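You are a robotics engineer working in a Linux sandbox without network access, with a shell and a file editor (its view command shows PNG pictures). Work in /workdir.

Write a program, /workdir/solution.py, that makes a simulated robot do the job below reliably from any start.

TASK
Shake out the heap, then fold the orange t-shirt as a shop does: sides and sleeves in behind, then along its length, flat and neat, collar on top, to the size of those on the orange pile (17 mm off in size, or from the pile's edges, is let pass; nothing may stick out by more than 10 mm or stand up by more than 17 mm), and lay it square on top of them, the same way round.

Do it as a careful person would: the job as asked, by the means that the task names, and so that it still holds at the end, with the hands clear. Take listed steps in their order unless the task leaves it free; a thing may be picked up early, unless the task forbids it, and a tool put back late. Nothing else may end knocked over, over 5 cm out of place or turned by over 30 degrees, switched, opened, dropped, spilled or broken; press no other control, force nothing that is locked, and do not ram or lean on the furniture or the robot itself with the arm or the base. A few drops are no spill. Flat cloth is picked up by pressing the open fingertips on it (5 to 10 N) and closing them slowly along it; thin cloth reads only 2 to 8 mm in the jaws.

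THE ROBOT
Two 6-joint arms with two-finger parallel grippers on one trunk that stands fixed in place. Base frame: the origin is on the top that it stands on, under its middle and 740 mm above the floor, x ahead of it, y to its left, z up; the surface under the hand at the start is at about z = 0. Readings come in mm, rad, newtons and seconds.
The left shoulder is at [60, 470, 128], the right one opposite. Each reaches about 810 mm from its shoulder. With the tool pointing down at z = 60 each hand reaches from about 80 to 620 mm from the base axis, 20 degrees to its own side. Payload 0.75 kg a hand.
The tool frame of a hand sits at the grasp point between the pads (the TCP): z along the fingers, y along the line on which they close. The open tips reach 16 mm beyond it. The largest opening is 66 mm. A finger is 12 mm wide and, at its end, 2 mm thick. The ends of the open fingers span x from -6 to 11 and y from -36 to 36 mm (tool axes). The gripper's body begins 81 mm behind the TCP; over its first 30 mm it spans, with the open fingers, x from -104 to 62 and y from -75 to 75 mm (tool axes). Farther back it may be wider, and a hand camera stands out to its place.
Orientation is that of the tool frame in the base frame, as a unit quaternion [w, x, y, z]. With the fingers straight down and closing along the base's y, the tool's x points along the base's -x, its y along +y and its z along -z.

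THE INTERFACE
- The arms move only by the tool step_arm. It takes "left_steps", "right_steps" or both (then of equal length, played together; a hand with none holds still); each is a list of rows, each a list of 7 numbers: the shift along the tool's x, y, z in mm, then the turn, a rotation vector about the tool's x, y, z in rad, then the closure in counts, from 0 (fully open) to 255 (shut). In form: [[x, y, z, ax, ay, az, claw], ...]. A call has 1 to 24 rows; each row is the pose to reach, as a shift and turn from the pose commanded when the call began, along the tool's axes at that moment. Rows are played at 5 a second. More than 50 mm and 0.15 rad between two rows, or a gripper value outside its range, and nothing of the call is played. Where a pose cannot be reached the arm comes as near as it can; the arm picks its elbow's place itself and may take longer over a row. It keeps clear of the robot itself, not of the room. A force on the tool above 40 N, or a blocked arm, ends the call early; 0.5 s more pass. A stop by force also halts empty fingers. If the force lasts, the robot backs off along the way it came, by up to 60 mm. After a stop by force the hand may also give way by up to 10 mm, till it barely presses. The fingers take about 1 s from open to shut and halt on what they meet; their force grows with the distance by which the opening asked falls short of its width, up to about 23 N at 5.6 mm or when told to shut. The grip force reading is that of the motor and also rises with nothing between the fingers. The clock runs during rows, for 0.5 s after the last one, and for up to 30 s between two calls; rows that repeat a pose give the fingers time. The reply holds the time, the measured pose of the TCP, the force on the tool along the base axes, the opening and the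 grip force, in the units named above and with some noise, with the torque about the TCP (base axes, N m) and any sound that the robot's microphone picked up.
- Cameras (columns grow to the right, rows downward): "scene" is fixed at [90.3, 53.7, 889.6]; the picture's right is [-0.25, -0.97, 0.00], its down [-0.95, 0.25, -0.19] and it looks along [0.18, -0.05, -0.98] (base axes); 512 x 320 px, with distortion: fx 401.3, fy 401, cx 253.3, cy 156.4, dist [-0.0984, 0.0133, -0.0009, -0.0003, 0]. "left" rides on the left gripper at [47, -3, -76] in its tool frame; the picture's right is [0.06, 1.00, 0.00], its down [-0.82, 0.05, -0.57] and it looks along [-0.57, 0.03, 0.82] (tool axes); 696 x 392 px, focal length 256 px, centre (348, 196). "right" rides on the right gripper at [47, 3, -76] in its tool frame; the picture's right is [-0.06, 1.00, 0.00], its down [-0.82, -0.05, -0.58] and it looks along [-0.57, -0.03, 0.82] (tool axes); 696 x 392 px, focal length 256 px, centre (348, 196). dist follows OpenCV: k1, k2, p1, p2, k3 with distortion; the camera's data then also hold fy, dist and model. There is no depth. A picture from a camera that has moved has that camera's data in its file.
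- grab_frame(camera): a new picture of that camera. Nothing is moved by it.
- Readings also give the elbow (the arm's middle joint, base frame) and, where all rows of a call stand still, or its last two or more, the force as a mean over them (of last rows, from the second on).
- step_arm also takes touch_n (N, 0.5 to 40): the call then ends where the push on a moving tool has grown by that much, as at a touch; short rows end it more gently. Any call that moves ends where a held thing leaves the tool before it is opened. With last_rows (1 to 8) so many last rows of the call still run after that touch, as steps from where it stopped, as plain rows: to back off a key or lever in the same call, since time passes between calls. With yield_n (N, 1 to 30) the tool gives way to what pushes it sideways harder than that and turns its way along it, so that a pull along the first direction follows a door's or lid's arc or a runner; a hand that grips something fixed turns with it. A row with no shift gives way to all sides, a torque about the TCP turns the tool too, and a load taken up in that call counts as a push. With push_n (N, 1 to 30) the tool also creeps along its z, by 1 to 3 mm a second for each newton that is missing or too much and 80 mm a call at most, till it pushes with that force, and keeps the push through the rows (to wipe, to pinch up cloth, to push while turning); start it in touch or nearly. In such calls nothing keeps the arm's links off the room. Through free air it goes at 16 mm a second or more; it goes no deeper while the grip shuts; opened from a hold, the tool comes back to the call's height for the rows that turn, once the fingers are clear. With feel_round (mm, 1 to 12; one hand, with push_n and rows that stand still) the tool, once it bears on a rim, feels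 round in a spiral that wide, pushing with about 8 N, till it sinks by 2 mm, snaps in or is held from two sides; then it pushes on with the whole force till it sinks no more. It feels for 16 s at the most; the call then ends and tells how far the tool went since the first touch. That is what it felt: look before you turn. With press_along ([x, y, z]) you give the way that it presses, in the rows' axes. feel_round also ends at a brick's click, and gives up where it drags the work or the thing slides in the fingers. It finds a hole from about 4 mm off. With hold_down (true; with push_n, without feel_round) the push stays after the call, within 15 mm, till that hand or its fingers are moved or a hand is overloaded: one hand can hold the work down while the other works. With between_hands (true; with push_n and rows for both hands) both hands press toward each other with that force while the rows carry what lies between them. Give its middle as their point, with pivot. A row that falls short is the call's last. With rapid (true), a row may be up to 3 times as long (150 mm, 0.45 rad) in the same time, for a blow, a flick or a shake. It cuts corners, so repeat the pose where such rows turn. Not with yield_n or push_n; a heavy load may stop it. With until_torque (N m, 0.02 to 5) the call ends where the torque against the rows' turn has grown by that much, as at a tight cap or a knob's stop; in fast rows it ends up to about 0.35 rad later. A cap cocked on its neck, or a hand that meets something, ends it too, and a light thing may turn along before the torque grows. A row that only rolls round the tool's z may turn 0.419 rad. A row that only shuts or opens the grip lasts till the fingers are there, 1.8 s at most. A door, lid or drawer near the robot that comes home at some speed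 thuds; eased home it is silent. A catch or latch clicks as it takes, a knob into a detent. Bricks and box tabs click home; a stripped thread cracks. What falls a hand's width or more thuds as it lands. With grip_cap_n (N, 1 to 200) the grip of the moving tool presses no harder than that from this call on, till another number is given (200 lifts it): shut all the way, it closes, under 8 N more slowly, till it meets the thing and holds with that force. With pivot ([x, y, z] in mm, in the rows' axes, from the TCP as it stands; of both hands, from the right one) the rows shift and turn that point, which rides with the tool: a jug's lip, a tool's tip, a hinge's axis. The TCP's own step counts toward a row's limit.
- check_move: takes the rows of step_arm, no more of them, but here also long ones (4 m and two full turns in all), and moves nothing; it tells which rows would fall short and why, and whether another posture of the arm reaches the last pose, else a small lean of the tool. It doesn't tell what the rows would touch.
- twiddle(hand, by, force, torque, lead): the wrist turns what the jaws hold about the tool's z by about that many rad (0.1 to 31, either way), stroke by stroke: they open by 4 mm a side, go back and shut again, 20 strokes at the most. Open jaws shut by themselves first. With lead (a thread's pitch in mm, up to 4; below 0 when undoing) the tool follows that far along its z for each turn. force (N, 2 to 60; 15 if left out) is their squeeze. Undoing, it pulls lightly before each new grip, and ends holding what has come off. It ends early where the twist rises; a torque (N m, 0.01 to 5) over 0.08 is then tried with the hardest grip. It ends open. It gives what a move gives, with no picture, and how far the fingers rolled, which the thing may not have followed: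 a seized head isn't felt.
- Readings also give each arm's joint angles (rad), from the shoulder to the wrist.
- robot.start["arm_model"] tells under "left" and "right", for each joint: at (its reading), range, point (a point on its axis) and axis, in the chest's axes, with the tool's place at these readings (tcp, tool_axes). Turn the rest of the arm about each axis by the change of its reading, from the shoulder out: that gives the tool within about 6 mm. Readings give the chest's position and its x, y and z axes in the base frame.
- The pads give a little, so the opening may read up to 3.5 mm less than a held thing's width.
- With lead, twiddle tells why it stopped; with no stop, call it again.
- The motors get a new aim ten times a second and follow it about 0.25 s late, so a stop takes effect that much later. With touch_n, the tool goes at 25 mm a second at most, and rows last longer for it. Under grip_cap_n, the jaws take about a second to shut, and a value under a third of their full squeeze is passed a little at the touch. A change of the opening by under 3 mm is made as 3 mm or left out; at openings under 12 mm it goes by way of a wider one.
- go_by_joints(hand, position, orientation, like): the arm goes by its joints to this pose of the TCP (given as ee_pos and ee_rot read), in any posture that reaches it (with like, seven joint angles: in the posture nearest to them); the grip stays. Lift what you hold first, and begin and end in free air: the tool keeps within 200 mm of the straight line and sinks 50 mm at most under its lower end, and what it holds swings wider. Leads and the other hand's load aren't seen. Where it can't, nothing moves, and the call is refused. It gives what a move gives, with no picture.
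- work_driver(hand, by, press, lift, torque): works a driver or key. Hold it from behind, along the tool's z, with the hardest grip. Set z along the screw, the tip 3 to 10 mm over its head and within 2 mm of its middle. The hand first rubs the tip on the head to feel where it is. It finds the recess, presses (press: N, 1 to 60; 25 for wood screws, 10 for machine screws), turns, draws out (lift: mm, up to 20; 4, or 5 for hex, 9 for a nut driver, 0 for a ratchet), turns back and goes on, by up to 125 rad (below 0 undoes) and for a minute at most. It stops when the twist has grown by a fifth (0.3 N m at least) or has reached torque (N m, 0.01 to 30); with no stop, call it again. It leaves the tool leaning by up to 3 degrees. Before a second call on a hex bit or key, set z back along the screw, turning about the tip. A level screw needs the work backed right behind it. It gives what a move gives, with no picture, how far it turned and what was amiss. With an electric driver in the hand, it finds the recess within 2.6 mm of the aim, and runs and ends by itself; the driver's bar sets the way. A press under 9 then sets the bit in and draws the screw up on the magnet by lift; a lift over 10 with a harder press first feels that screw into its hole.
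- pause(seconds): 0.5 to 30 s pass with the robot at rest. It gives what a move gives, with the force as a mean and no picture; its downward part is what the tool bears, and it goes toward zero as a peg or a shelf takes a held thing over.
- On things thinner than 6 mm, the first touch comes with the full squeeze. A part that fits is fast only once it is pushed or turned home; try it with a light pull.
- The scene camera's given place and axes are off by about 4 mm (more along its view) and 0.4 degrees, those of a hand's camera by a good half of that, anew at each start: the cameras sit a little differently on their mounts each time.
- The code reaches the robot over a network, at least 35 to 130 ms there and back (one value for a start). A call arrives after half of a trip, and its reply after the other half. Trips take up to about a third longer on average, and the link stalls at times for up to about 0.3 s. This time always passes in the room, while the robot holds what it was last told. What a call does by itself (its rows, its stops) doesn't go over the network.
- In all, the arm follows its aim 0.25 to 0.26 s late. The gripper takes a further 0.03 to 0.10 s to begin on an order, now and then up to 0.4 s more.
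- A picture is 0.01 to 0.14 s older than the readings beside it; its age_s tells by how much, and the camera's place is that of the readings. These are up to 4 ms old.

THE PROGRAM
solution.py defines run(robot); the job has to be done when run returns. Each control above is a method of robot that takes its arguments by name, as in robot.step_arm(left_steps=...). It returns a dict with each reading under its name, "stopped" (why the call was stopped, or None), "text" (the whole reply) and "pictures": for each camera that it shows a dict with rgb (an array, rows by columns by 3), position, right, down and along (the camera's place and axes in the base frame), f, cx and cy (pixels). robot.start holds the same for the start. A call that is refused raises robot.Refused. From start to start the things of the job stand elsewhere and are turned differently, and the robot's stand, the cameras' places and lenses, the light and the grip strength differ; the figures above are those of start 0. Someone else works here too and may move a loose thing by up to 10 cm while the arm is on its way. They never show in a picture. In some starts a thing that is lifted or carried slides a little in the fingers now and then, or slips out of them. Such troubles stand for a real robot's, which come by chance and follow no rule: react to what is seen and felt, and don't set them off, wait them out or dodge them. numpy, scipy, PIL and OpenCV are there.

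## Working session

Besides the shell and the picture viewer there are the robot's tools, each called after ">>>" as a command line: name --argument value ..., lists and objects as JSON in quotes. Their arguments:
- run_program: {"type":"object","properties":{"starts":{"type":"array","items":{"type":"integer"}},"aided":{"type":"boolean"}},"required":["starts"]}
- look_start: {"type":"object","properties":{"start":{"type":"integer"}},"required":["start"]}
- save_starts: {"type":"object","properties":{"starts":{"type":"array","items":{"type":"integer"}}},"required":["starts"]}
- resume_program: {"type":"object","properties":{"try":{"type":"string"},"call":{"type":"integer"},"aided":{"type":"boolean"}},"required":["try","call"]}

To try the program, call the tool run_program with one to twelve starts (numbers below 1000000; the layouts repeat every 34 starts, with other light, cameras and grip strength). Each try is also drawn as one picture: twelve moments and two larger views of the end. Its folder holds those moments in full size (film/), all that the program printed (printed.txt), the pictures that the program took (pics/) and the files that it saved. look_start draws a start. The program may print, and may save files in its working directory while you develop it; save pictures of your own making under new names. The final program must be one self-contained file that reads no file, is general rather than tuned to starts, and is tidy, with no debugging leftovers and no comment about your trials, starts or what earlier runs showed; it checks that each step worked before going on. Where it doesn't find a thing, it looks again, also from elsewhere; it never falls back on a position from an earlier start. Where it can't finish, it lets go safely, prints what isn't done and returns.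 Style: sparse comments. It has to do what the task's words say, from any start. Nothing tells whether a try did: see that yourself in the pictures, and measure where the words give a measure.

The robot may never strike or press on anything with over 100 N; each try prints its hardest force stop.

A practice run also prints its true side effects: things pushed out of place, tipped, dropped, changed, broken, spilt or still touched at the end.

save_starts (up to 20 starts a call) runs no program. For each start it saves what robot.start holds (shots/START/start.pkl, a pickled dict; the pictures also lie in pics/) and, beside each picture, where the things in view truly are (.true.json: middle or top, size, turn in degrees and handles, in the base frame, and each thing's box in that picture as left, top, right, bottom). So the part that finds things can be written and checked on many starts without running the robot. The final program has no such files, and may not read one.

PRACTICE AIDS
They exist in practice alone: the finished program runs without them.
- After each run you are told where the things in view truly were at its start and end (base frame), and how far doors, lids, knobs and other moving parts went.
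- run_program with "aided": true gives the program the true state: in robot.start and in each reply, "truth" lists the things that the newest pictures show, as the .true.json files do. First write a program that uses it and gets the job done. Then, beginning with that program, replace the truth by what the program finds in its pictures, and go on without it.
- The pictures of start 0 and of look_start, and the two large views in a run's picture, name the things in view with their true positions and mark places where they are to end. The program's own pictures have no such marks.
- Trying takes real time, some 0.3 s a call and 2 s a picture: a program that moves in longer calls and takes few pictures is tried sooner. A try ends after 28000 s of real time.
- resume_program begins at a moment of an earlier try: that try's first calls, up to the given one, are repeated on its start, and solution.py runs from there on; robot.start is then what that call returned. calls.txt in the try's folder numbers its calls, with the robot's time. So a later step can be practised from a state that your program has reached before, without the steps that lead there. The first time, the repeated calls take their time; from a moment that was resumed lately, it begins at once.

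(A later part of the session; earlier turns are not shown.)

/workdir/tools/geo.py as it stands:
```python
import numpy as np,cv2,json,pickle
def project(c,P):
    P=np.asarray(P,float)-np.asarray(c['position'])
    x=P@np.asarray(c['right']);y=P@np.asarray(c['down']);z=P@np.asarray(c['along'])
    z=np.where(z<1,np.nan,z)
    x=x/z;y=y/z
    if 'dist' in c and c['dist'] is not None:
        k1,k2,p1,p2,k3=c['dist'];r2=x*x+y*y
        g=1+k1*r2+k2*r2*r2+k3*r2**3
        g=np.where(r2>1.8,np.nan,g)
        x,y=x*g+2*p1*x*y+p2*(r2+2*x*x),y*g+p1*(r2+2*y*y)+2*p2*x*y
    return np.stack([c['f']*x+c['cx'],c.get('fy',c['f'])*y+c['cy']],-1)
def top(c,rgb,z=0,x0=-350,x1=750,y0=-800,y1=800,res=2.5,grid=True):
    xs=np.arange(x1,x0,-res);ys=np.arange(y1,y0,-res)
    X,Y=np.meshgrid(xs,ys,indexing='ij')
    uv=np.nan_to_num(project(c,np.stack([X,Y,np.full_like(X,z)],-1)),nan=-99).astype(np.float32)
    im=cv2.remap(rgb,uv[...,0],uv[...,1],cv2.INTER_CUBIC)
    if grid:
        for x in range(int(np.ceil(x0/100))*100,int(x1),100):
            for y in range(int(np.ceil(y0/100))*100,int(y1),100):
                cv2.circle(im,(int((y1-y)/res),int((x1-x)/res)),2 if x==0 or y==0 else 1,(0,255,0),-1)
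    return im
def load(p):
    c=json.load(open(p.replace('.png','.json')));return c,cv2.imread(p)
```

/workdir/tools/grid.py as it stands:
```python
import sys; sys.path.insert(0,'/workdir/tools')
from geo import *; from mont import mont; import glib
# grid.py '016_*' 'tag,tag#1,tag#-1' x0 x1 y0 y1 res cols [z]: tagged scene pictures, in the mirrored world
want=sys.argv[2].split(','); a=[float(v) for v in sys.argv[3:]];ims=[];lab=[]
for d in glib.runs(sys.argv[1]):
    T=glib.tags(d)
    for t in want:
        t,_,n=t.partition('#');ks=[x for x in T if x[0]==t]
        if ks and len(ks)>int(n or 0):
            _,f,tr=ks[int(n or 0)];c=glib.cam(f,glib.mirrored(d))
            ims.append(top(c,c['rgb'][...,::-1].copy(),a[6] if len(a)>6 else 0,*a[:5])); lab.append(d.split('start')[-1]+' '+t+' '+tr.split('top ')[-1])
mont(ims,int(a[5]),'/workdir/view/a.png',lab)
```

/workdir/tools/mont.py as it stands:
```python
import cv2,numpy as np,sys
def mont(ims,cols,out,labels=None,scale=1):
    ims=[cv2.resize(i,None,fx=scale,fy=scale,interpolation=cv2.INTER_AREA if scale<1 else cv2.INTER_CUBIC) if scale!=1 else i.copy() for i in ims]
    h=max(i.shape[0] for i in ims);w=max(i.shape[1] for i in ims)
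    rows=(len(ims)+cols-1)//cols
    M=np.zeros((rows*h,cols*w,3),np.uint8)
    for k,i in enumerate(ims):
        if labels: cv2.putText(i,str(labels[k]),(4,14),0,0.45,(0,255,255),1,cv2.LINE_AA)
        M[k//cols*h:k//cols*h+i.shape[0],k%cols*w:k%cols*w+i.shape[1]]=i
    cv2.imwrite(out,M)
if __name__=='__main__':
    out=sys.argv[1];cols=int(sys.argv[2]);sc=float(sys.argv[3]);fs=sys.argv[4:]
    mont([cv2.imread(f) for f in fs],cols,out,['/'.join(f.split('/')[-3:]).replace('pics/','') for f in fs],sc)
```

```bash
cd /workdir && cat tools/score.py && python3 tools/score.py '029_*'; grep -h -E "^(size|over|tow run|fit|line|held|last stop|TROUBLE|hem flaw)|sight" runs/029_*/log.txt | head -0; for d in runs/029_*; do echo "$d: $(grep -h -E '^(size|over|tow run|TROUBLE|last)|sight' $d/log.txt | tr '\n' ';' | sed 's/  */ /g')"; done
```

```text
import sys; sys.path.insert(0,'/workdir/tools')
import glib,numpy as np
def state(d,t=1e9):
    sh=pl=None
    for r in glib.data(d):
        if r['time']>t: break
        for x in r.get('truth') or []:
            if x['name']=='orange t-shirt': sh=x
            if x['name'].startswith('folded') and x['centre'][2]>30: pl=x
    return sh,pl
def line(sh,pl):
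    a=np.radians(pl['yaw']+90);v=np.array([np.cos(a),np.sin(a)]);u=np.array([-v[1],v[0]])
    f=lambda p:[round((np.array(p[:2])-pl['centre'][:2])@u),round((np.array(p[:2])-pl['centre'][:2])@v)]
    C=sorted((f(p) for p in sh['corners']),key=lambda p:(p[1]>0,p[0]))
    return f"corners {C} neck {f(sh['neck'])} hem {[f(p) for p in sh['own_corners'][:2]]} cuffs {[f(p) for p in sh['own_corners'][2:]]} mid {f(sh['centre'])} z {sh['centre'][2]:.0f} top {sh['top_z']:.0f}".replace(', ',',')
if __name__=='__main__':
    for d in glib.runs(sys.argv[1]): print(d.split('/')[-1],line(*state(d)))
029_start544 corners [[-74,-105],[100,-115],[-56,105],[105,91]] neck [17,110] hem [[44,71],[-33,72]] cuffs [[-84,0],[81,-10]] mid [9,-11] z 62 top 88
029_start545 corners [[-97,-92],[84,-121],[-70,107],[115,73]] neck [34,100] hem [[32,68],[-46,60]] cuffs [[-95,14],[58,24]] mid [-1,-14] z 62 top 88
029_start546 corners [[-67,-106],[120,-134],[-59,93],[114,94]] neck [62,99] hem [[84,39],[10,53]] cuffs [[26,22],[104,-1]] mid [39,-24] z 55 top 82
029_start547 corners [[-92,-102],[99,-131],[-75,98],[109,85]] neck [20,106] hem [[59,47],[-29,48]] cuffs [[-7,34],[-11,7]] mid [8,-21] z 61 top 84
029_start548 corners [[-74,-115],[86,-136],[-74,85],[114,81]] neck [19,96] hem [[73,41],[-47,45]] cuffs [[8,54],[-23,13]] mid [11,-24] z 61 top 87
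029_start549 corners [[-88,-122],[100,-130],[-71,89],[100,81]] neck [19,90] hem [[62,33],[-36,38]] cuffs [[48,-5],[33,-12]] mid [9,-32] z 60 top 83
029_start553 corners [[-59,-97],[116,-124],[-38,92],[158,73]] neck [63,105] hem [[90,59],[-2,74]] cuffs [[-81,8],[150,-30]] mid [47,-16] z 52 top 87
029_start554 corners [[-83,-106],[94,-85],[-115,89],[70,123]] neck [-18,118] hem [[9,100],[-51,69]] cuffs [[-11,44],[-39,4]] mid [-8,2] z 62 top 84
029_start556 corners [[-63,-113],[117,-101],[-76,94],[124,78]] neck [20,105] hem [[36,72],[-48,47]] cuffs [[-106,-30],[45,20]] mid [14,-18] z 60 top 86
029_start557 corners [[-88,-90],[86,-102],[-119,76],[116,78]] neck [19,115] hem [[20,76],[-77,80]] cuffs [[-17,23],[5,46]] mid [3,-4] z 61 top 88
029_start564 corners [[-56,-94],[109,-113],[-31,107],[141,94]] neck [88,102] hem [[61,63],[-17,73]] cuffs [[-83,-9],[108,11]] mid [42,-9] z 58 top 85
029_start568 corners [[12,329],[115,178],[205,435],[273,323]] neck [227,390] hem [[230,306],[168,396]] cuffs [[117,356],[153,361]] mid [139,311] z 15 top 50
runs/029_start544: size 439 187 stray 2 4 [ 306. -321.] 0.31;last stop 0.0 0.66; sight left [ -2. 313. 70.] [20. -8.];size 242 202 stray 8 13 [214. 111.] -2.89;tow run 70 lead 80 via [ 75 -150] axle 140.0 lag 4 cost 89 strain 24;over [11. 3. 12. 1.];
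runs/029_start545: size 431 185 stray 1 1 [ 252. -326.] 0.04;last stop 0.0 0.66; sight left [453. 325. 70.] [-0. 1.];size 231 190 stray 9 3 [252. 142.] 3.09;tow run 130 lead 140 via [-225 -150] axle 70.0 lag 63 cost 200 strain 44;over [22. -5. 13. 11.];
runs/029_start546: size 434 186 stray 1 3 [ 301. -306.] 0.21;last stop 0.0 0.66; sight left [-72. 308. 70.] [-10. -24.];size 234 193 stray 0 1 [250. 119.] -3.0;tow run 70 lead 80 via [ 75 150] axle 160.0 lag 2 cost 55 strain 30;over [-11. -7. 29. 17.];
runs/029_start547: size 428 181 stray 4 6 [ 445. -358.] 0.52;last stop 0.0 0.66; sight left [ 76. 277. 70.] [-11. 10.];size 229 193 stray 1 2 [232. 26.] -2.9;tow run 70 lead 30 via [75 0] axle 160.0 lag 2 cost 118 strain 16;over [ 2. 3. 20. 23.];
runs/029_start548: size 439 175 stray 6 4 [ 293. -342.] 0.18;last stop 0.0 0.66; sight left [-70. 305. 70.] [-5. 0.];size 242 181 stray 2 4 [204. 105.] -2.98;tow run 70 lead 140 via [75 0] axle 175.0 lag 2 cost 48 strain 11;over [-3. -9. 17. 22.];
runs/029_start549: size 427 178 stray 2 4 [ 308. -360.] 0.16;last stop 0.0 0.66; sight left [388. 336. 70.] [ 19. -10.];size 234 185 stray 5 1 [270. 66.] 3.12;tow run 70 lead 140 via [-150 0] axle 160.0 lag 2 cost 72 strain 24;over [ 15. -12. 5. 26.];
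runs/029_start553: size 433 173 stray 5 2 [ 419. -315.] 0.38;last stop 0.0 0.66; sight left [ -7. 278. 70.] [ 12. -20.];size 231 207 stray 12 24 [286. 94.] -2.8;tow run 70 lead 80 via [ 75 -150] axle 140.0 lag 3 cost 55 strain 20;over [-6. -6. 43. 3.];
runs/029_start554: size 437 178 stray 2 3 [ 393. -288.] 0.47;last stop 0.0 0.66; sight left [ 23. 305. 70.] [19. 5.];size 221 182 stray 2 2 [231. 80.] -2.9;tow run 70 lead 80 via [75 0] axle 120.0 lag 48 cost 143 strain 20;over [26. 15. 3. -1.];
runs/029_start556: size 434 178 stray 1 1 [ 293. -360.] 0.2;last stop 0.0 0.66; sight left [401. 329. 70.] [ 8. -9.];size 220 197 stray 11 5 [228. 52.] -2.97;tow run 70 lead 140 via [-150 0] axle 140.0 lag 3 cost 76 strain 31;over [29. -4. 12. 9.];
runs/029_start557: size 438 186 stray 7 2 [ 323. -307.] 0.26;last stop 0.0 0.66; sight left [398. 358. 70.] [ -2. -11.];size 220 191 stray 1 4 [251. 67.] -2.95;tow run 70 lead 140 via [-225 0] axle 160.0 lag 3 cost 96 strain 36;over [18. 4. 21. -1.];
runs/029_start564: size 431 179 stray 1 2 [ 247. -319.] 0.09;last stop 0.0 0.66; sight left [431. 376. 70.] [ 14. -10.];size 216 196 stray 5 11 [185. 147.] -2.95;tow run 70 lead 80 via [-225 0] axle 105.0 lag 34 cost 118 strain 36;over [34. 12. -9. 2.];
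runs/029_start568: size 433 179 stray 9 6 [ 220. -297.] 0.22;last stop 90.0 0.66; sight left [-151. 323. 70.] [-8. 10.];size 231 198 stray 5 5 [143. 106.] -2.96;tow run 130 lead 30 via [ 0 75] axle 160.0 lag 0 cost 58 strain 24;TROUBLE an arm did not get where it should;
```

```bash
cd /workdir && python3 tools/grid.py '029_*' 'flat#-1,strip,stack,laid' -120 560 -520 420 2.6 12
```

```text
(no output)
```

View /workdir/view/a.png

```text
read_image /workdir/view/a.png failed: ret.returncode=1, ret.stderr=b'convert: the picture is 4344x1048 pixels; each side may be at most 4096\n'
```

```bash
cd /workdir && cat tools/endv.py tools/grid.py tools/glib.py tools/towv.py; python3 tools/endv.py '029_*' 'stack,landed,laid,over' 8
```

```text
import sys; sys.path.insert(0,'/workdir/tools')
from mont import mont; import glib,cv2,glob,numpy as np
S=glib.build()
# endv.py pat tags cols: pictures in the true pile's frame (collar up), at z
def pile(d,which=-1):
    P=[t for r in glib.data(d) for t in (r.get('truth') or []) if t['name'].startswith('folded') and t['centre'][2]>30]
    p=P[which];return S.Frame(p['centre'][:2],np.radians(p['yaw']+90))
def view(c,F,z,r=190,res=1.0,box=True):
    k=np.arange(r,-r,-res);T,Sx=np.meshgrid(k,k,indexing='ij');P=F.at(Sx,T)
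    uv=S.project(c,np.concatenate([P,np.full(P.shape[:-1]+(1,),z)],-1)).astype(np.float32)
    im=cv2.remap(c['rgb'][...,::-1].copy(),uv,None,cv2.INTER_CUBIC)
    if box:
        for (a,b),col in (((94.5,114.5),(0,255,0)),):
            cv2.rectangle(im,(int((r-a)/res),int((r-b)/res)),(int((r+a)/res),int((r+b)/res)),col,1)
    return im
if __name__=='__main__':
    ims=[];lab=[]
    for d in glib.runs(sys.argv[1]):
        T=glib.tags(d)
        if not any(x[0]=='laid' for x in T): continue
        F=pile(d);n=d.split('start')[-1]
        for t in sys.argv[2].split(','):
            if t=='over':
                f=sorted(glob.glob(d+'/pics/*_'+('right' if glib.mirrored(d) else 'left')+'.png'))[-1];tr=T[-1][2]
            else:
                x=[x for x in T if x[0]==t]
                if not x: continue
                _,f,tr=x[-1]
            ims.append(view(glib.cam(f),F,65));lab.append(n+' '+t+' '+tr.split('top ')[-1])
    mont(ims,int(sys.argv[3]),'/workdir/view/a.png',lab)
import sys; sys.path.insert(0,'/workdir/tools')
from geo import *; from mont import mont; import glib
# grid.py '016_*' 'tag,tag#1,tag#-1' x0 x1 y0 y1 res cols [z]: tagged scene pictures, in the mirrored world
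want=sys.argv[2].split(','); a=[float(v) for v in sys.argv[3:]];ims=[];lab=[]
for d in glib.runs(sys.argv[1]):
    T=glib.tags(d)
    for t in want:
        t,_,n=t.partition('#');ks=[x for x in T if x[0]==t]
        if ks and len(ks)>int(n or 0):
            _,f,tr=ks[int(n or 0)];c=glib.cam(f,glib.mirrored(d))
            ims.append(top(c,c['rgb'][...,::-1].copy(),a[6] if len(a)>6 else 0,*a[:5])); lab.append(d.split('start')[-1]+' '+t+' '+tr.split('top ')[-1])
mont(ims,int(a[5]),'/workdir/view/a.png',lab)
import sys,glob,json,numpy as np,cv2,types
sys.path.insert(0,'/workdir/tools')
from mont import mont
def build():
    S=types.ModuleType('S'); exec(compile(''.join(open(f).read() for f in sorted(glob.glob('/workdir/g/[a-y]_*.py'))),'all','exec'),S.__dict__); S.log=lambda *a:None; return S
def cam(p,mirror=False):
    c=json.load(open(p.replace('.png','.json')))
    for k in ('position','right','down','along'): c[k]=np.array(c[k],float)*([1,-1,1] if mirror else 1)
    c['rgb']=cv2.imread(p)[...,::-1].copy(); return c
SHOTS=sorted(int(d.split('/')[-1]) for d in glob.glob('/workdir/shots/*'))
def truth(n): return json.load(open(f'/workdir/shots/{n}/pics/000_scene.true.json'))['things']
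def tagged(d):
    L=open(d+'/log.txt').read().split('\n');tags=['start']+[l[3:].strip() for l in L if l.startswith('==')]
    return dict(zip(tags,sorted(glob.glob(d+'/pics/*_scene.png'))))
def tags(d):
    """[(tag, scene picture path, last truth line)] of a run in the new log format"""
    L=open(d+'/log.txt').read().split('\n');fs=sorted(glob.glob(d+'/pics/*_scene.png'));out=[];tr=''
    for i,l in enumerate(L):
        if l.startswith('    truth'): tr=l
        if l.startswith('=='):
            t,n=l[3:].rsplit(' ',1);out.append((t,fs[int(n)],tr))
    return out
def runs(pat): return sorted([d for g in pat.split(',') for d in glob.glob('/workdir/runs/'+g)],key=lambda d:(d.split('/')[-1][:3],int(d.split('start')[-1])))
def mirrored(d): return 'mirrored True' in open(d+'/log.txt').read()
def data(d): return [json.loads(l) for l in open(d+'/data.jsonl')]
import sys; sys.path.insert(0,'/workdir/tools')
import glib,numpy as np,re
S=glib.build()
for d in glib.runs(sys.argv[1]):
    L=open(d+'/log.txt').read()
    if '== laid' not in L: continue
    m=np.array([1,-1]) if glib.mirrored(d) else np.array([1,1])
    D=glib.data(d)
    P=[t for r in D for t in (r.get('truth') or []) if t['name'].startswith('folded') and t['centre'][2]>30]
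    p=P[-1];v=S.heading(np.radians(p['yaw']+90))*m;F=S.Frame(np.array(p['centre'][:2])*m,S.angle_of(v))
    t0=float(re.findall(r'\[t=([\d.]+)',L[:L.rindex('\nheld')])[-1]);t1=float(re.findall(r'\[t=([\d.]+)',L[:L.rindex('== landed')])[-1])
    print(d.split('start')[-1],re.search(r"'high': \d+",L).group(0),re.search(r'tow run.*',L).group(0),'|',re.search(r'stack \d+ \d+ .*',L).group(0),re.findall(r'held.*',L)[-1], 'pile',F.origin.round(),round(F.yaw,2))
    print('   ',[x.strip() for x in re.findall(r'sight.*|pile hand.*|last stop.*',L)])
    for r in D:
        if t0-0.01<=r['time']<=t1+7:
            sh=[t for t in r.get('truth') or [] if t['name']=='orange t-shirt']
            if not sh: continue
            f=lambda q:np.round(F.of(np.array(q[:2])*m)).astype(int).tolist()
            c={h:np.round(F.of(np.array(r['cmd'][h][0][:2]))).astype(int).tolist()+[int(r['cmd'][h][0][2])] for h in ('left','right')}
            sh=sh[0]
            print('   ',r['time'],c['left'],c['right'],'neck',f(sh['neck']),'hem',[f(q) for q in sh['own_corners'][:2]],'mid',f(sh['centre']),'top',sh['top_z'])
```

View /workdir/view/a.png

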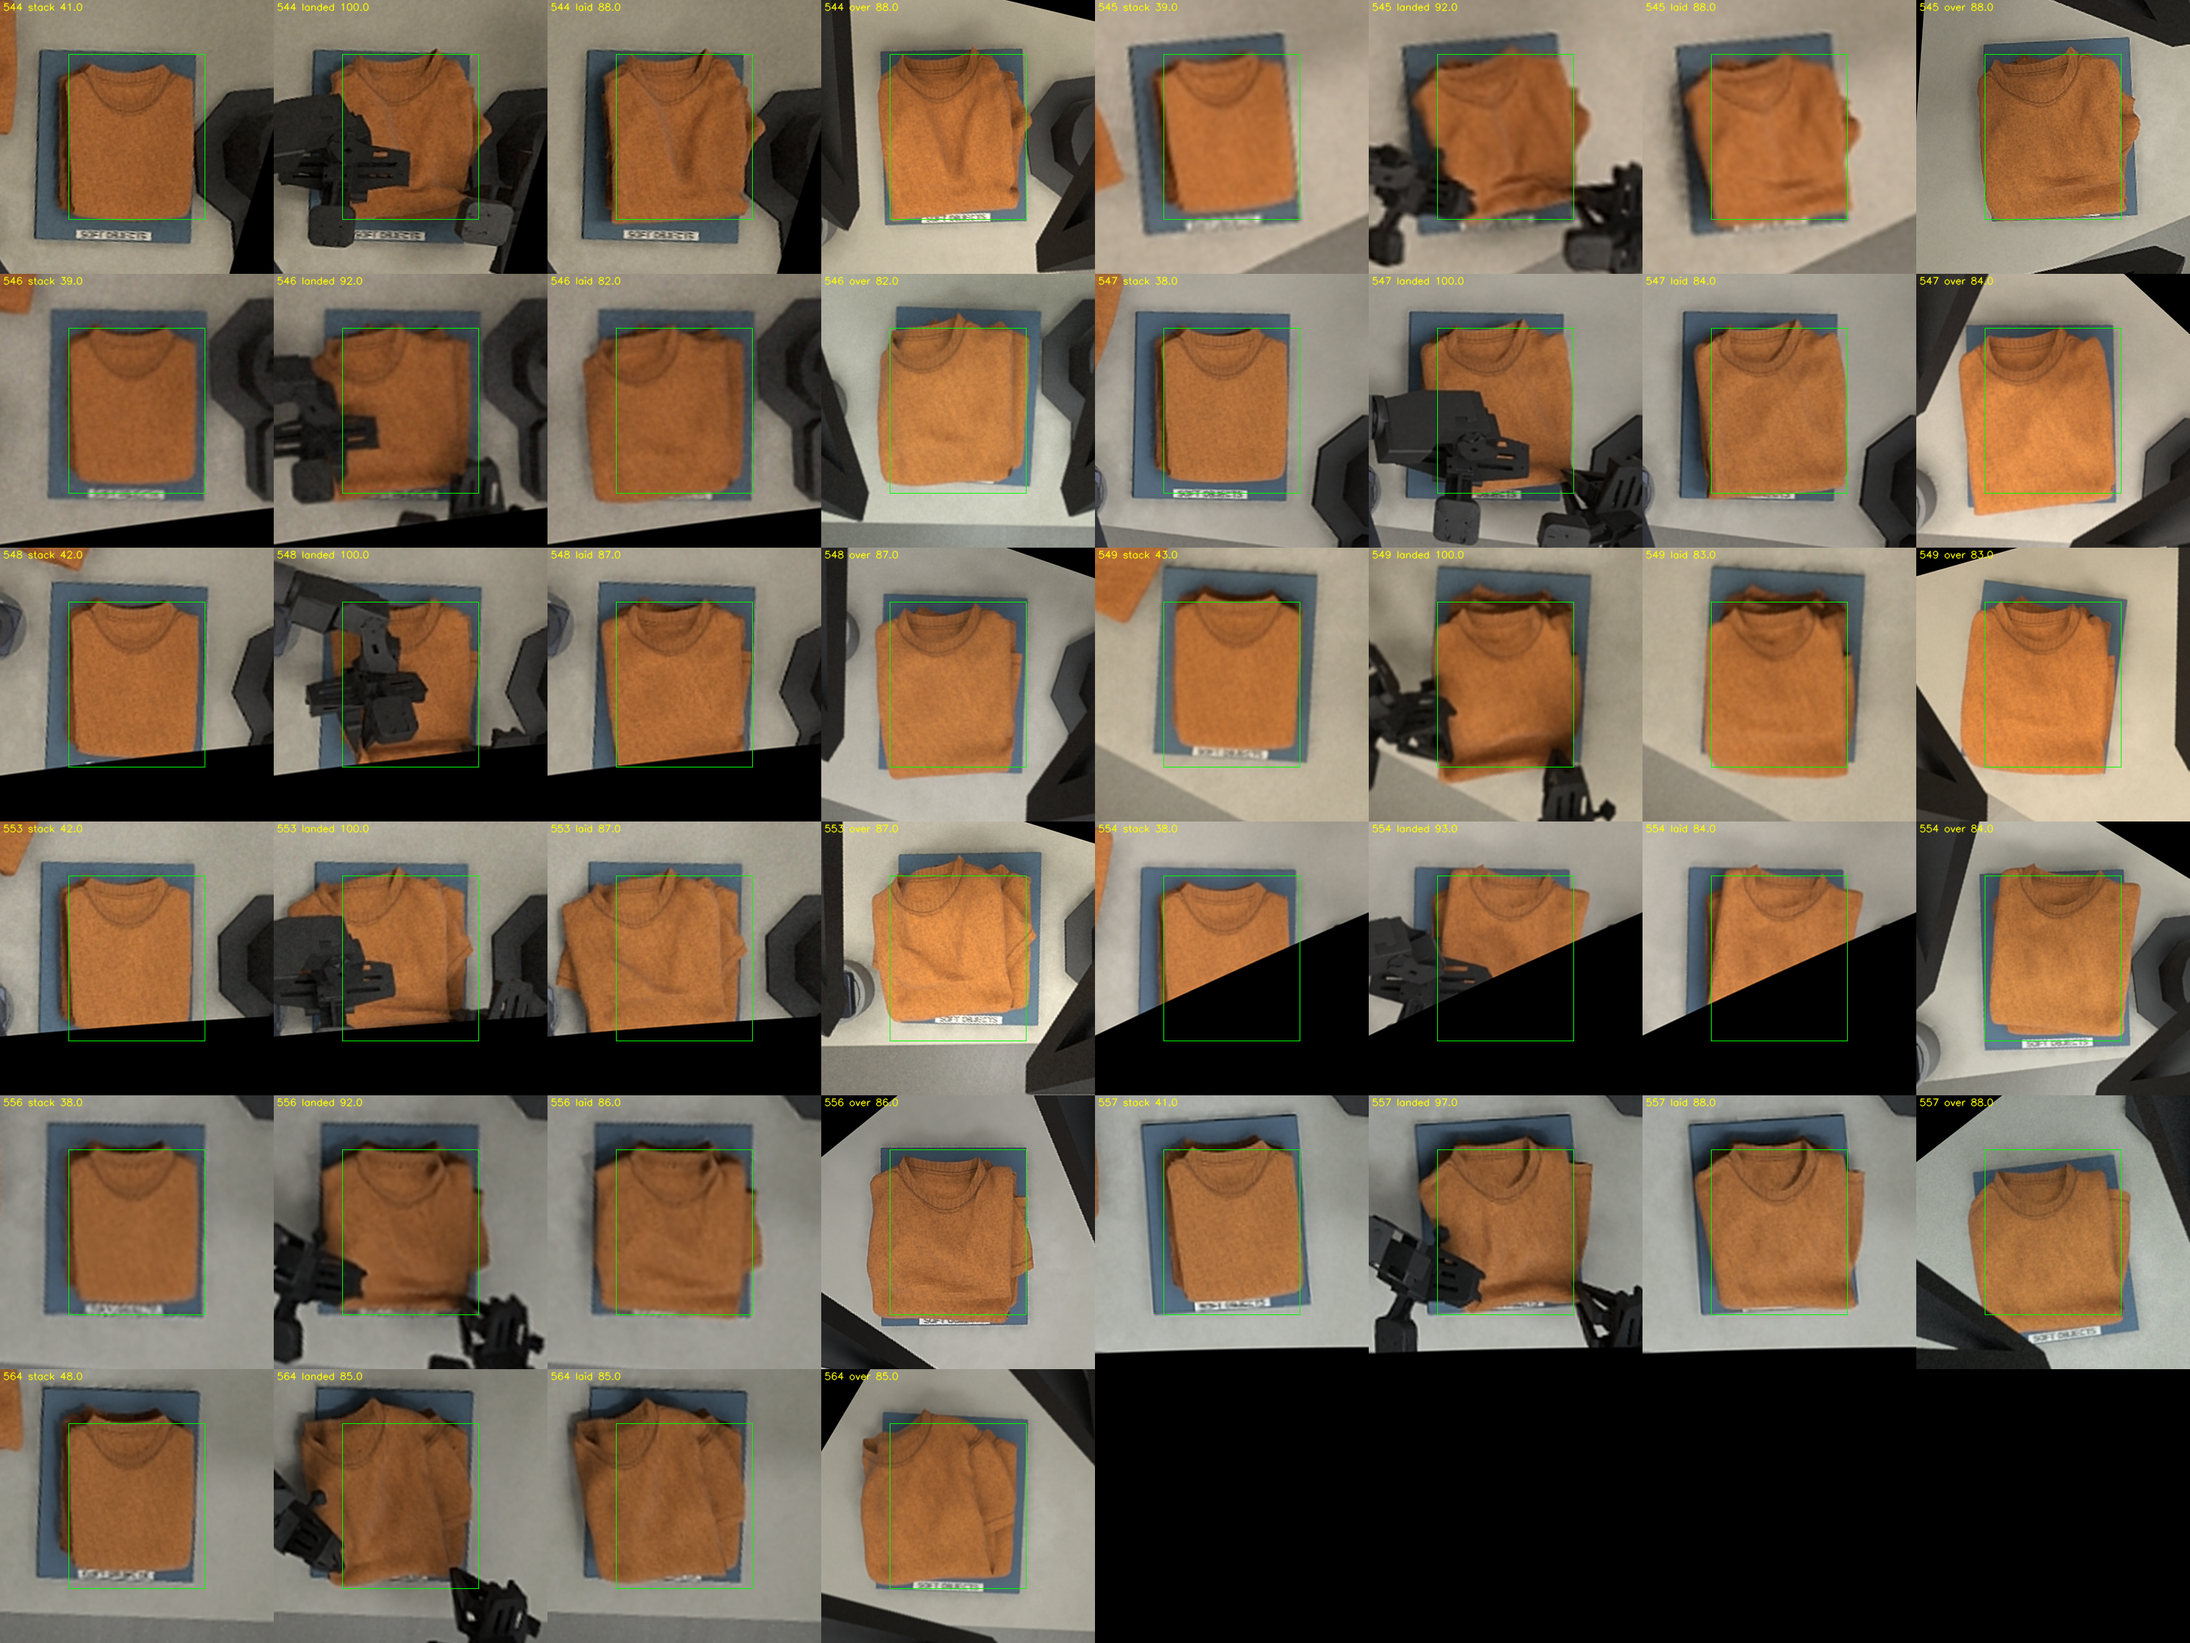

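```bash
cd /workdir && for d in runs/029_*; do grep -h -o -E "'axle': [0-9.]+, 'hem': [0-9]+" $d/log.txt | tr '\n' ' '; grep -h -E '^(order|held|moved|hem corner|line)' $d/log.txt | tr '\n' ';'; echo; done; python3 tools/grid.py '029_*' 'flat#-1,flap,strip,stack' 60 600 -480 220 1.6 8
```

```text
'axle': 140.0, 'hem': 12 line [[0.0, 92.0], [413.0, 81.0], [434.0, 36.0]] length 413;hem corner [-188.  251.] cuff [111. 339.];order 0 drag 250 cost 30;held [[404.0, 70.0], [405.0, -73.0]];moved [266.  25.] 0.019;held [[36.0, -77.0], [22.0, 73.0]] sides [  94. -100.];
'axle': 140.0, 'hem': 5 line [[-0.0, 91.0], [412.0, 90.0], [433.0, 45.0]] length 412;line [[-1.0, 95.0], [412.0, 86.0], [431.0, 40.0]] length 413;hem corner [-189.  252.] cuff [110. 337.];order 0 drag 270 cost 27;held [[400.0, 73.0], [402.0, -73.0]];moved [288.  11.] 0.019;held [[28.0, 71.0], [21.0, -79.0]] sides [ 96. -98.];
'axle': 160.0, 'hem': 5 line [[2.0, 93.0], [413.0, 85.0], [435.0, 40.0]] length 411;hem corner [-178.  245.] cuff [112. 332.];order 0 drag 230 cost 32;held [[393.0, 69.0], [402.0, -75.0]];moved [248.  29.] 0.023;held [[24.0, -71.0], [22.0, 76.0]] sides [ 96. -96.];
'axle': 160.0, 'hem': 12 line [[2.0, 93.0], [412.0, 86.0], [435.0, 42.0]] length 410;hem corner [-190.  244.] cuff [ 92. 323.];order 0 drag 270 cost 20;held [[397.0, 67.0], [397.0, -68.0]];moved [291. -26.] -0.007;held [[26.0, -73.0], [22.0, 78.0]] sides [ 98. -97.];
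'axle': 175.0, 'hem': 12 line [[2.0, 92.0], [413.0, 83.0], [436.0, 38.0]] length 412;hem corner [-187.  218.] cuff [114. 340.];order 0 drag 270 cost 31;held [[406.0, 67.0], [411.0, -67.0]];moved [278. -13.] -0.034;held [[30.0, -68.0], [22.0, 65.0]] sides [ 89. -92.];
'axle': 160.0, 'hem': 12 line [[2.0, 93.0], [410.0, 90.0], [433.0, 45.0]] length 408;line [[-1.0, 94.0], [410.0, 90.0], [431.0, 45.0]] length 411;hem corner [-157.  243.] cuff [124. 301.];order 0 drag 250 cost 29;held [[401.0, 64.0], [396.0, -66.0]];moved [263.   3.] -0.026;held [[28.0, 72.0], [17.0, -71.0]] sides [ 97. -93.];
'axle': 140.0, 'hem': 5 line [[1.0, 90.0], [404.0, 103.0], [431.0, 61.0]] length 404;hem corner [-187.  229.] cuff [100. 332.];order 0 drag 230 cost 25;held [[400.0, 62.0], [401.0, -65.0]];moved [249.  22.] 0.004;held [[25.0, -67.0], [21.0, 70.0]] sides [ 89. -94.];
'axle': 160.0, 'hem': 12 line [[2.0, 91.0], [410.0, 91.0], [436.0, 48.0]] length 408;hem corner [-189.  261.] cuff [107. 330.];order 0 drag 230 cost 23;held [[399.0, 67.0], [405.0, -69.0]];moved [238.  -4.] -0.038;held [[21.0, -66.0], [22.0, 72.0]] sides [ 92. -91.];
'axle': 140.0, 'hem': 12 line [[2.0, 90.0], [410.0, 88.0], [433.0, 44.0]] length 408;line [[-6.0, 80.0], [412.0, 74.0], [430.0, 28.0]] length 418;hem corner [-214.  242.] cuff [ 82. 319.];order 0 drag 230 cost 35;held [[394.0, 72.0], [400.0, -71.0]];moved [236.   8.] -0.023;held [[20.0, 65.0], [22.0, -86.0]] sides [  91. -104.];
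'axle': 160.0, 'hem': 5 line [[2.0, 93.0], [412.0, 85.0], [436.0, 40.0]] length 410;line [[-1.0, 90.0], [414.0, 77.0], [433.0, 32.0]] length 415;hem corner [-164.  256.] cuff [115. 308.];order 0 drag 190 cost 32;held [[383.0, 71.0], [407.0, -71.0]];moved [191.  17.] -0.019;held [[27.0, 69.0], [19.0, -78.0]] sides [ 95. -98.];
'axle': 140.0, 'hem': 12 line [[-1.0, 95.0], [413.0, 81.0], [435.0, 35.0]] length 414;line [[-2.0, 95.0], [413.0, 79.0], [431.0, 33.0]] length 414;hem corner [-174.  263.] cuff [112. 324.];order 0 drag 270 cost 37;held [[392.0, 70.0], [395.0, -69.0]];moved [294.   1.] 0.004;held [[18.0, 60.0], [20.0, -87.0]] sides [  84. -104.];
'axle': 160.0, 'hem': 12 line [[-1.0, 92.0], [413.0, 81.0], [437.0, 37.0]] length 414;hem corner [-197.  230.] cuff [ 93. 330.];order 0 drag 210 cost 42;held [[410.0, 72.0], [401.0, -63.0]];moved [231.  17.] -0.007;
```

View /workdir/view/a.png

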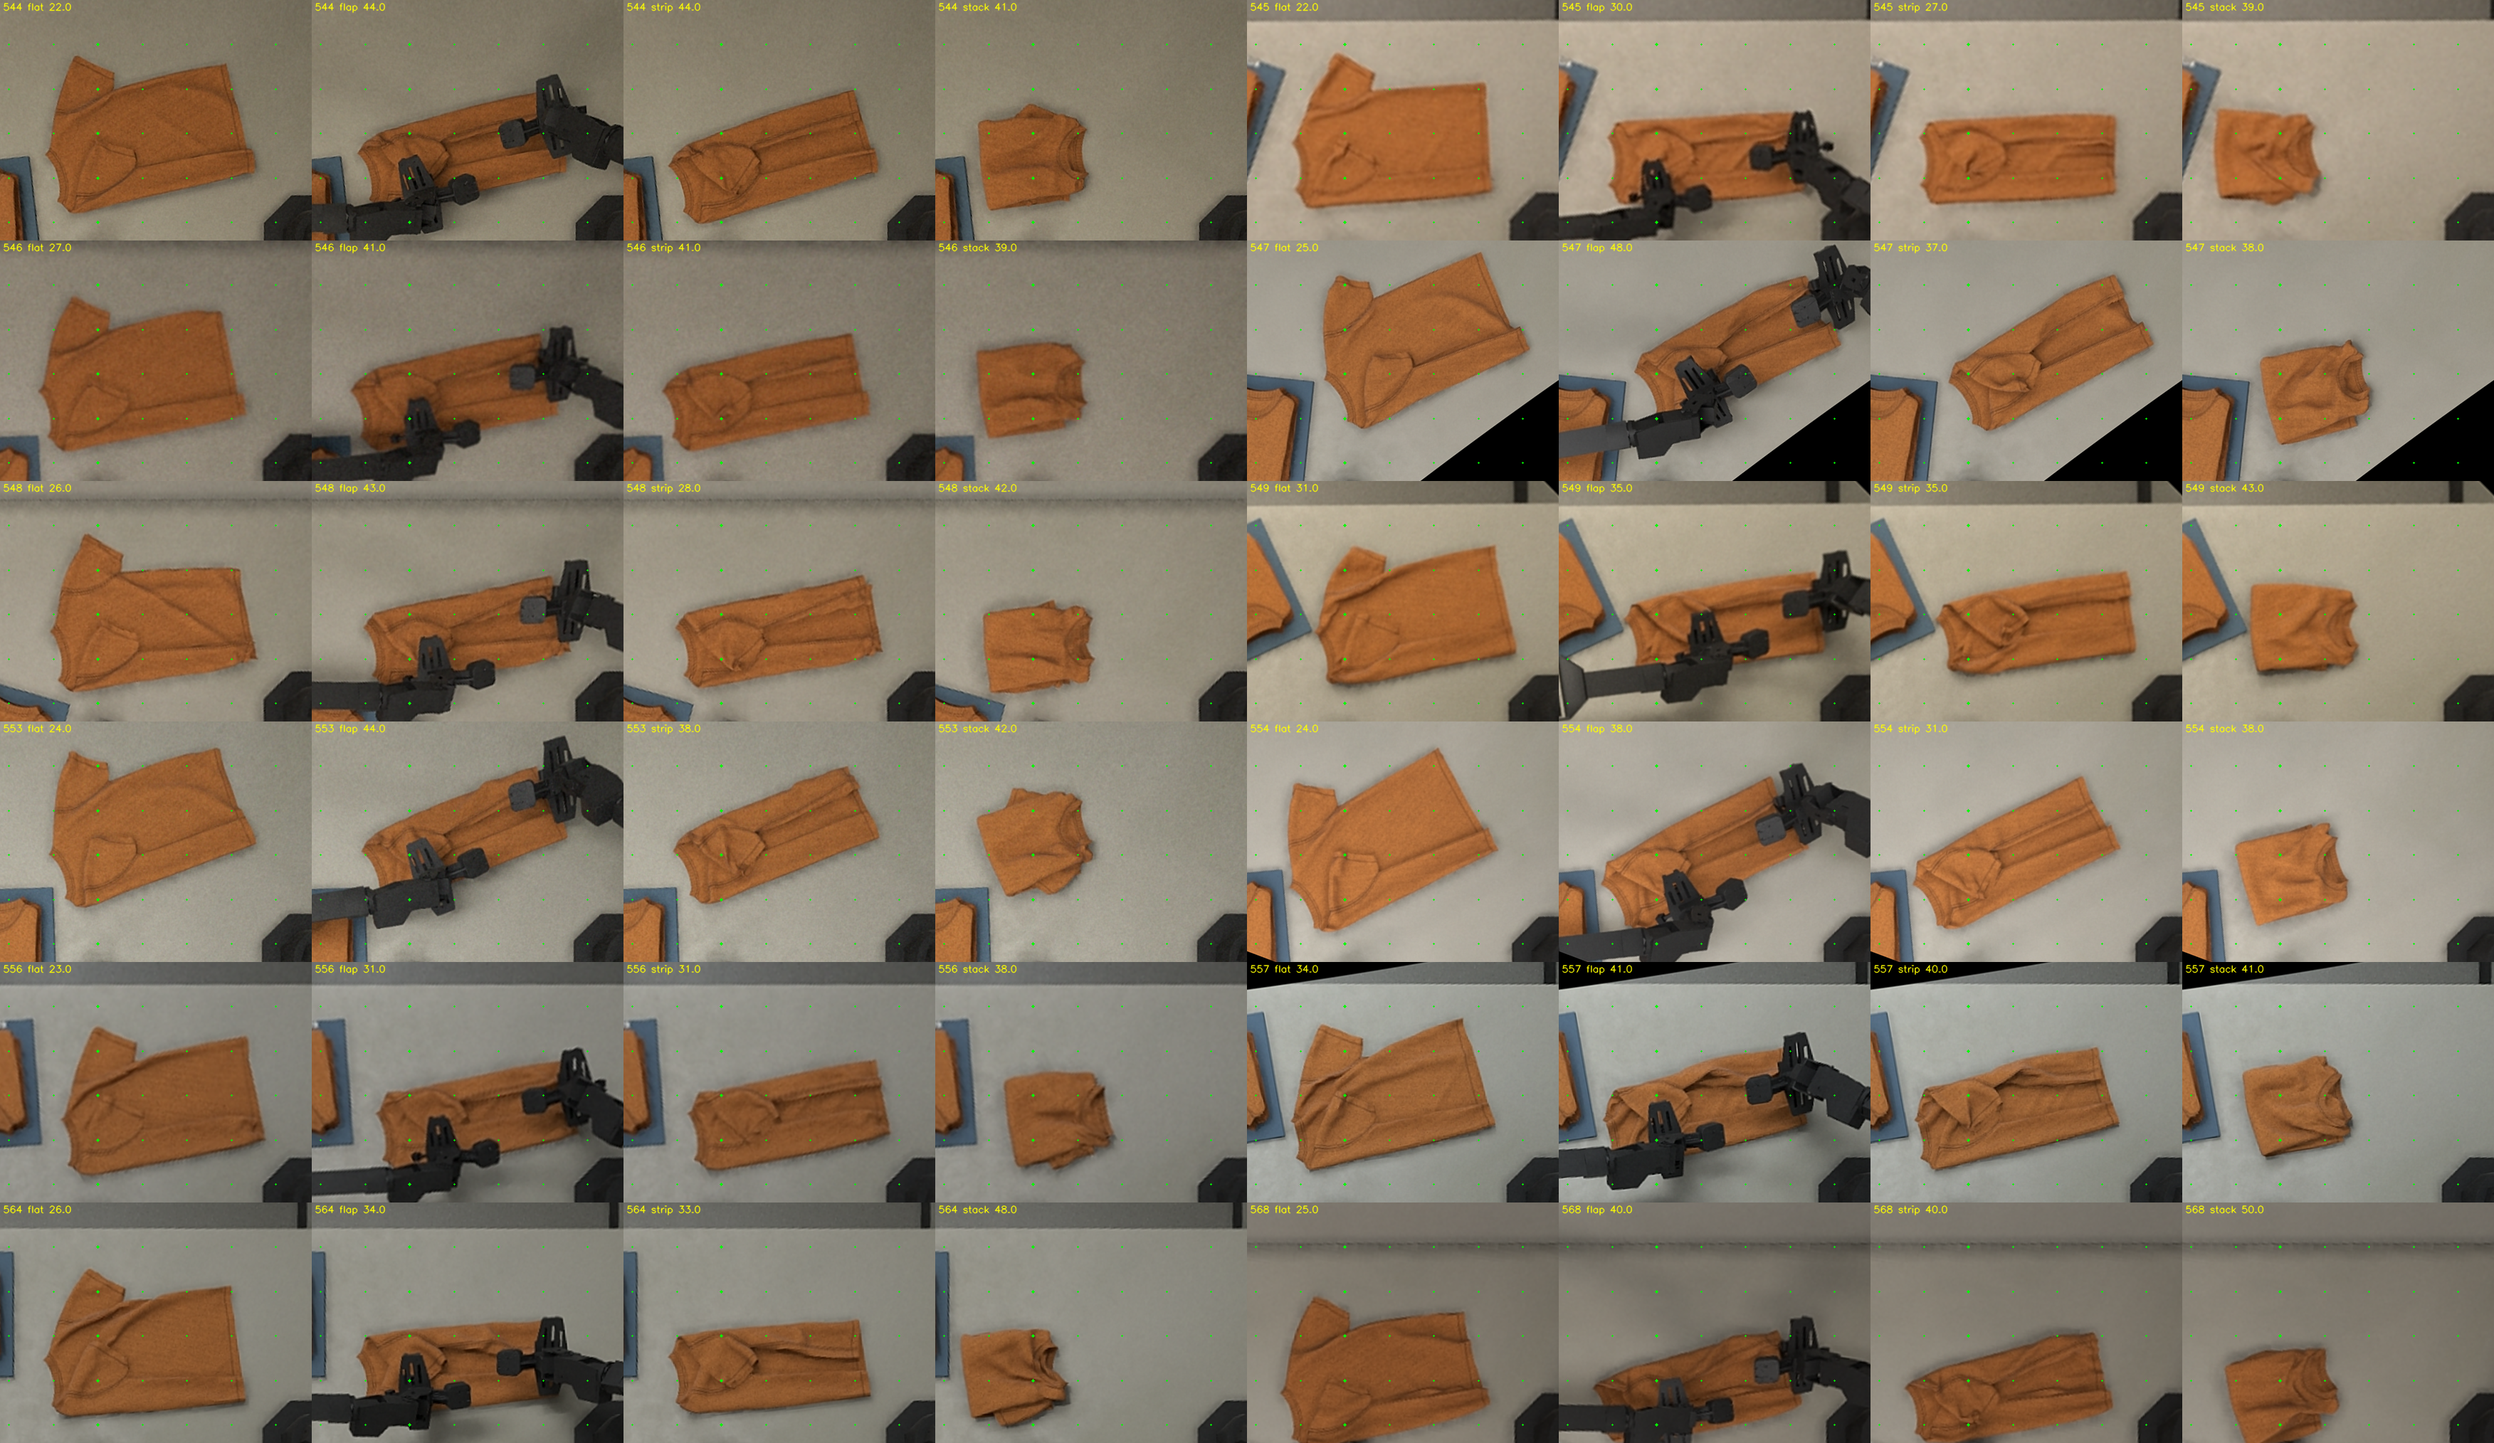

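```bash
cd /workdir && ls -lat --time-style=+%d_%H:%M src | head -70; ls runs | sed 's/_start.*//' | uniq -c | tr '\n' ' '; ls tools
```

```text
total 212
drwxr-xr-x  2 agent agent  4096 24_11:45 g_batch7
drwxr-xr-x  9 agent agent  4096 24_11:45 .
drwxr-xr-x  2 agent agent  4096 24_11:14 g_batch6
drwxr-xr-x  2 agent agent  4096 24_09:25 g_batch5
drwxr-xr-x  2 agent agent  4096 24_09:02 g_batch4
drwxr-xr-x  2 agent agent  4096 24_07:47 g_batch3
drwxr-xr-x  2 agent agent  4096 24_06:31 g_batch2
drwxr-xr-x  2 agent agent  4096 24_05:31 g_batch1
-rw-r--r--  1 agent agent 62547 24_05:15 general1.py
drwxr-xr-x 10 agent agent  4096 24_03:20 ..
-rw-r--r--  1 agent agent  1568 24_03:11 probe1.py
-rw-r--r--  1 agent agent 16741 24_01:54 exp7.py
-rw-r--r--  1 agent agent  1746 24_01:52 moves.py
-rw-r--r--  1 agent agent  2748 24_01:52 moves6.py
-rw-r--r--  1 agent agent  3312 24_01:52 grip.py
-rw-r--r--  1 agent agent  6529 24_01:52 base.py
-rw-r--r--  1 agent agent  6460 24_01:52 base6.py
-rw-r--r--  1 agent agent  3772 24_01:52 grip6.py
-rw-r--r--  1 agent agent 15713 23_23:58 exp6.py
-rw-r--r--  1 agent agent  3473 23_23:56 vision.py
-rw-r--r--  1 agent agent 11524 23_22:13 exp5.py
-rw-r--r--  1 agent agent  1438 23_22:12 ids.py
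-rw-r--r--  1 agent agent  1658 23_21:55 exp4.py
-rw-r--r--  1 agent agent  1726 23_21:38 exp3.py
-rw-r--r--  1 agent agent  1237 23_21:38 dbg.py
-rw-r--r--  1 agent agent  3149 23_21:19 exp2.py
-rw-r--r--  1 agent agent  1436 23_21:14 exp1.py
      1 002       1 004       3 005       8 006       2 007       2 008       1 009      12 011      12 012      12 013       1 014      12 016       1 017       1 018      12 020      12 022      12 024      12 026       4 027      12 029 after.py
balls.py
brief.py
build.py
cam6.py
ed.py
endv.py
fake.py
fake2.py
fake3.py
geo.py
glib.py
grid.py
kp.py
lagfit.py
layouts.pkl
layv.py
lg.py
lib.py
mkids.py
mont.py
pilemove.py
pileshape.py
pnp.py
reach2.py
reach3.py
score.py
seq.py
sightv.py
stackv.py
towv.py
variants.py
```

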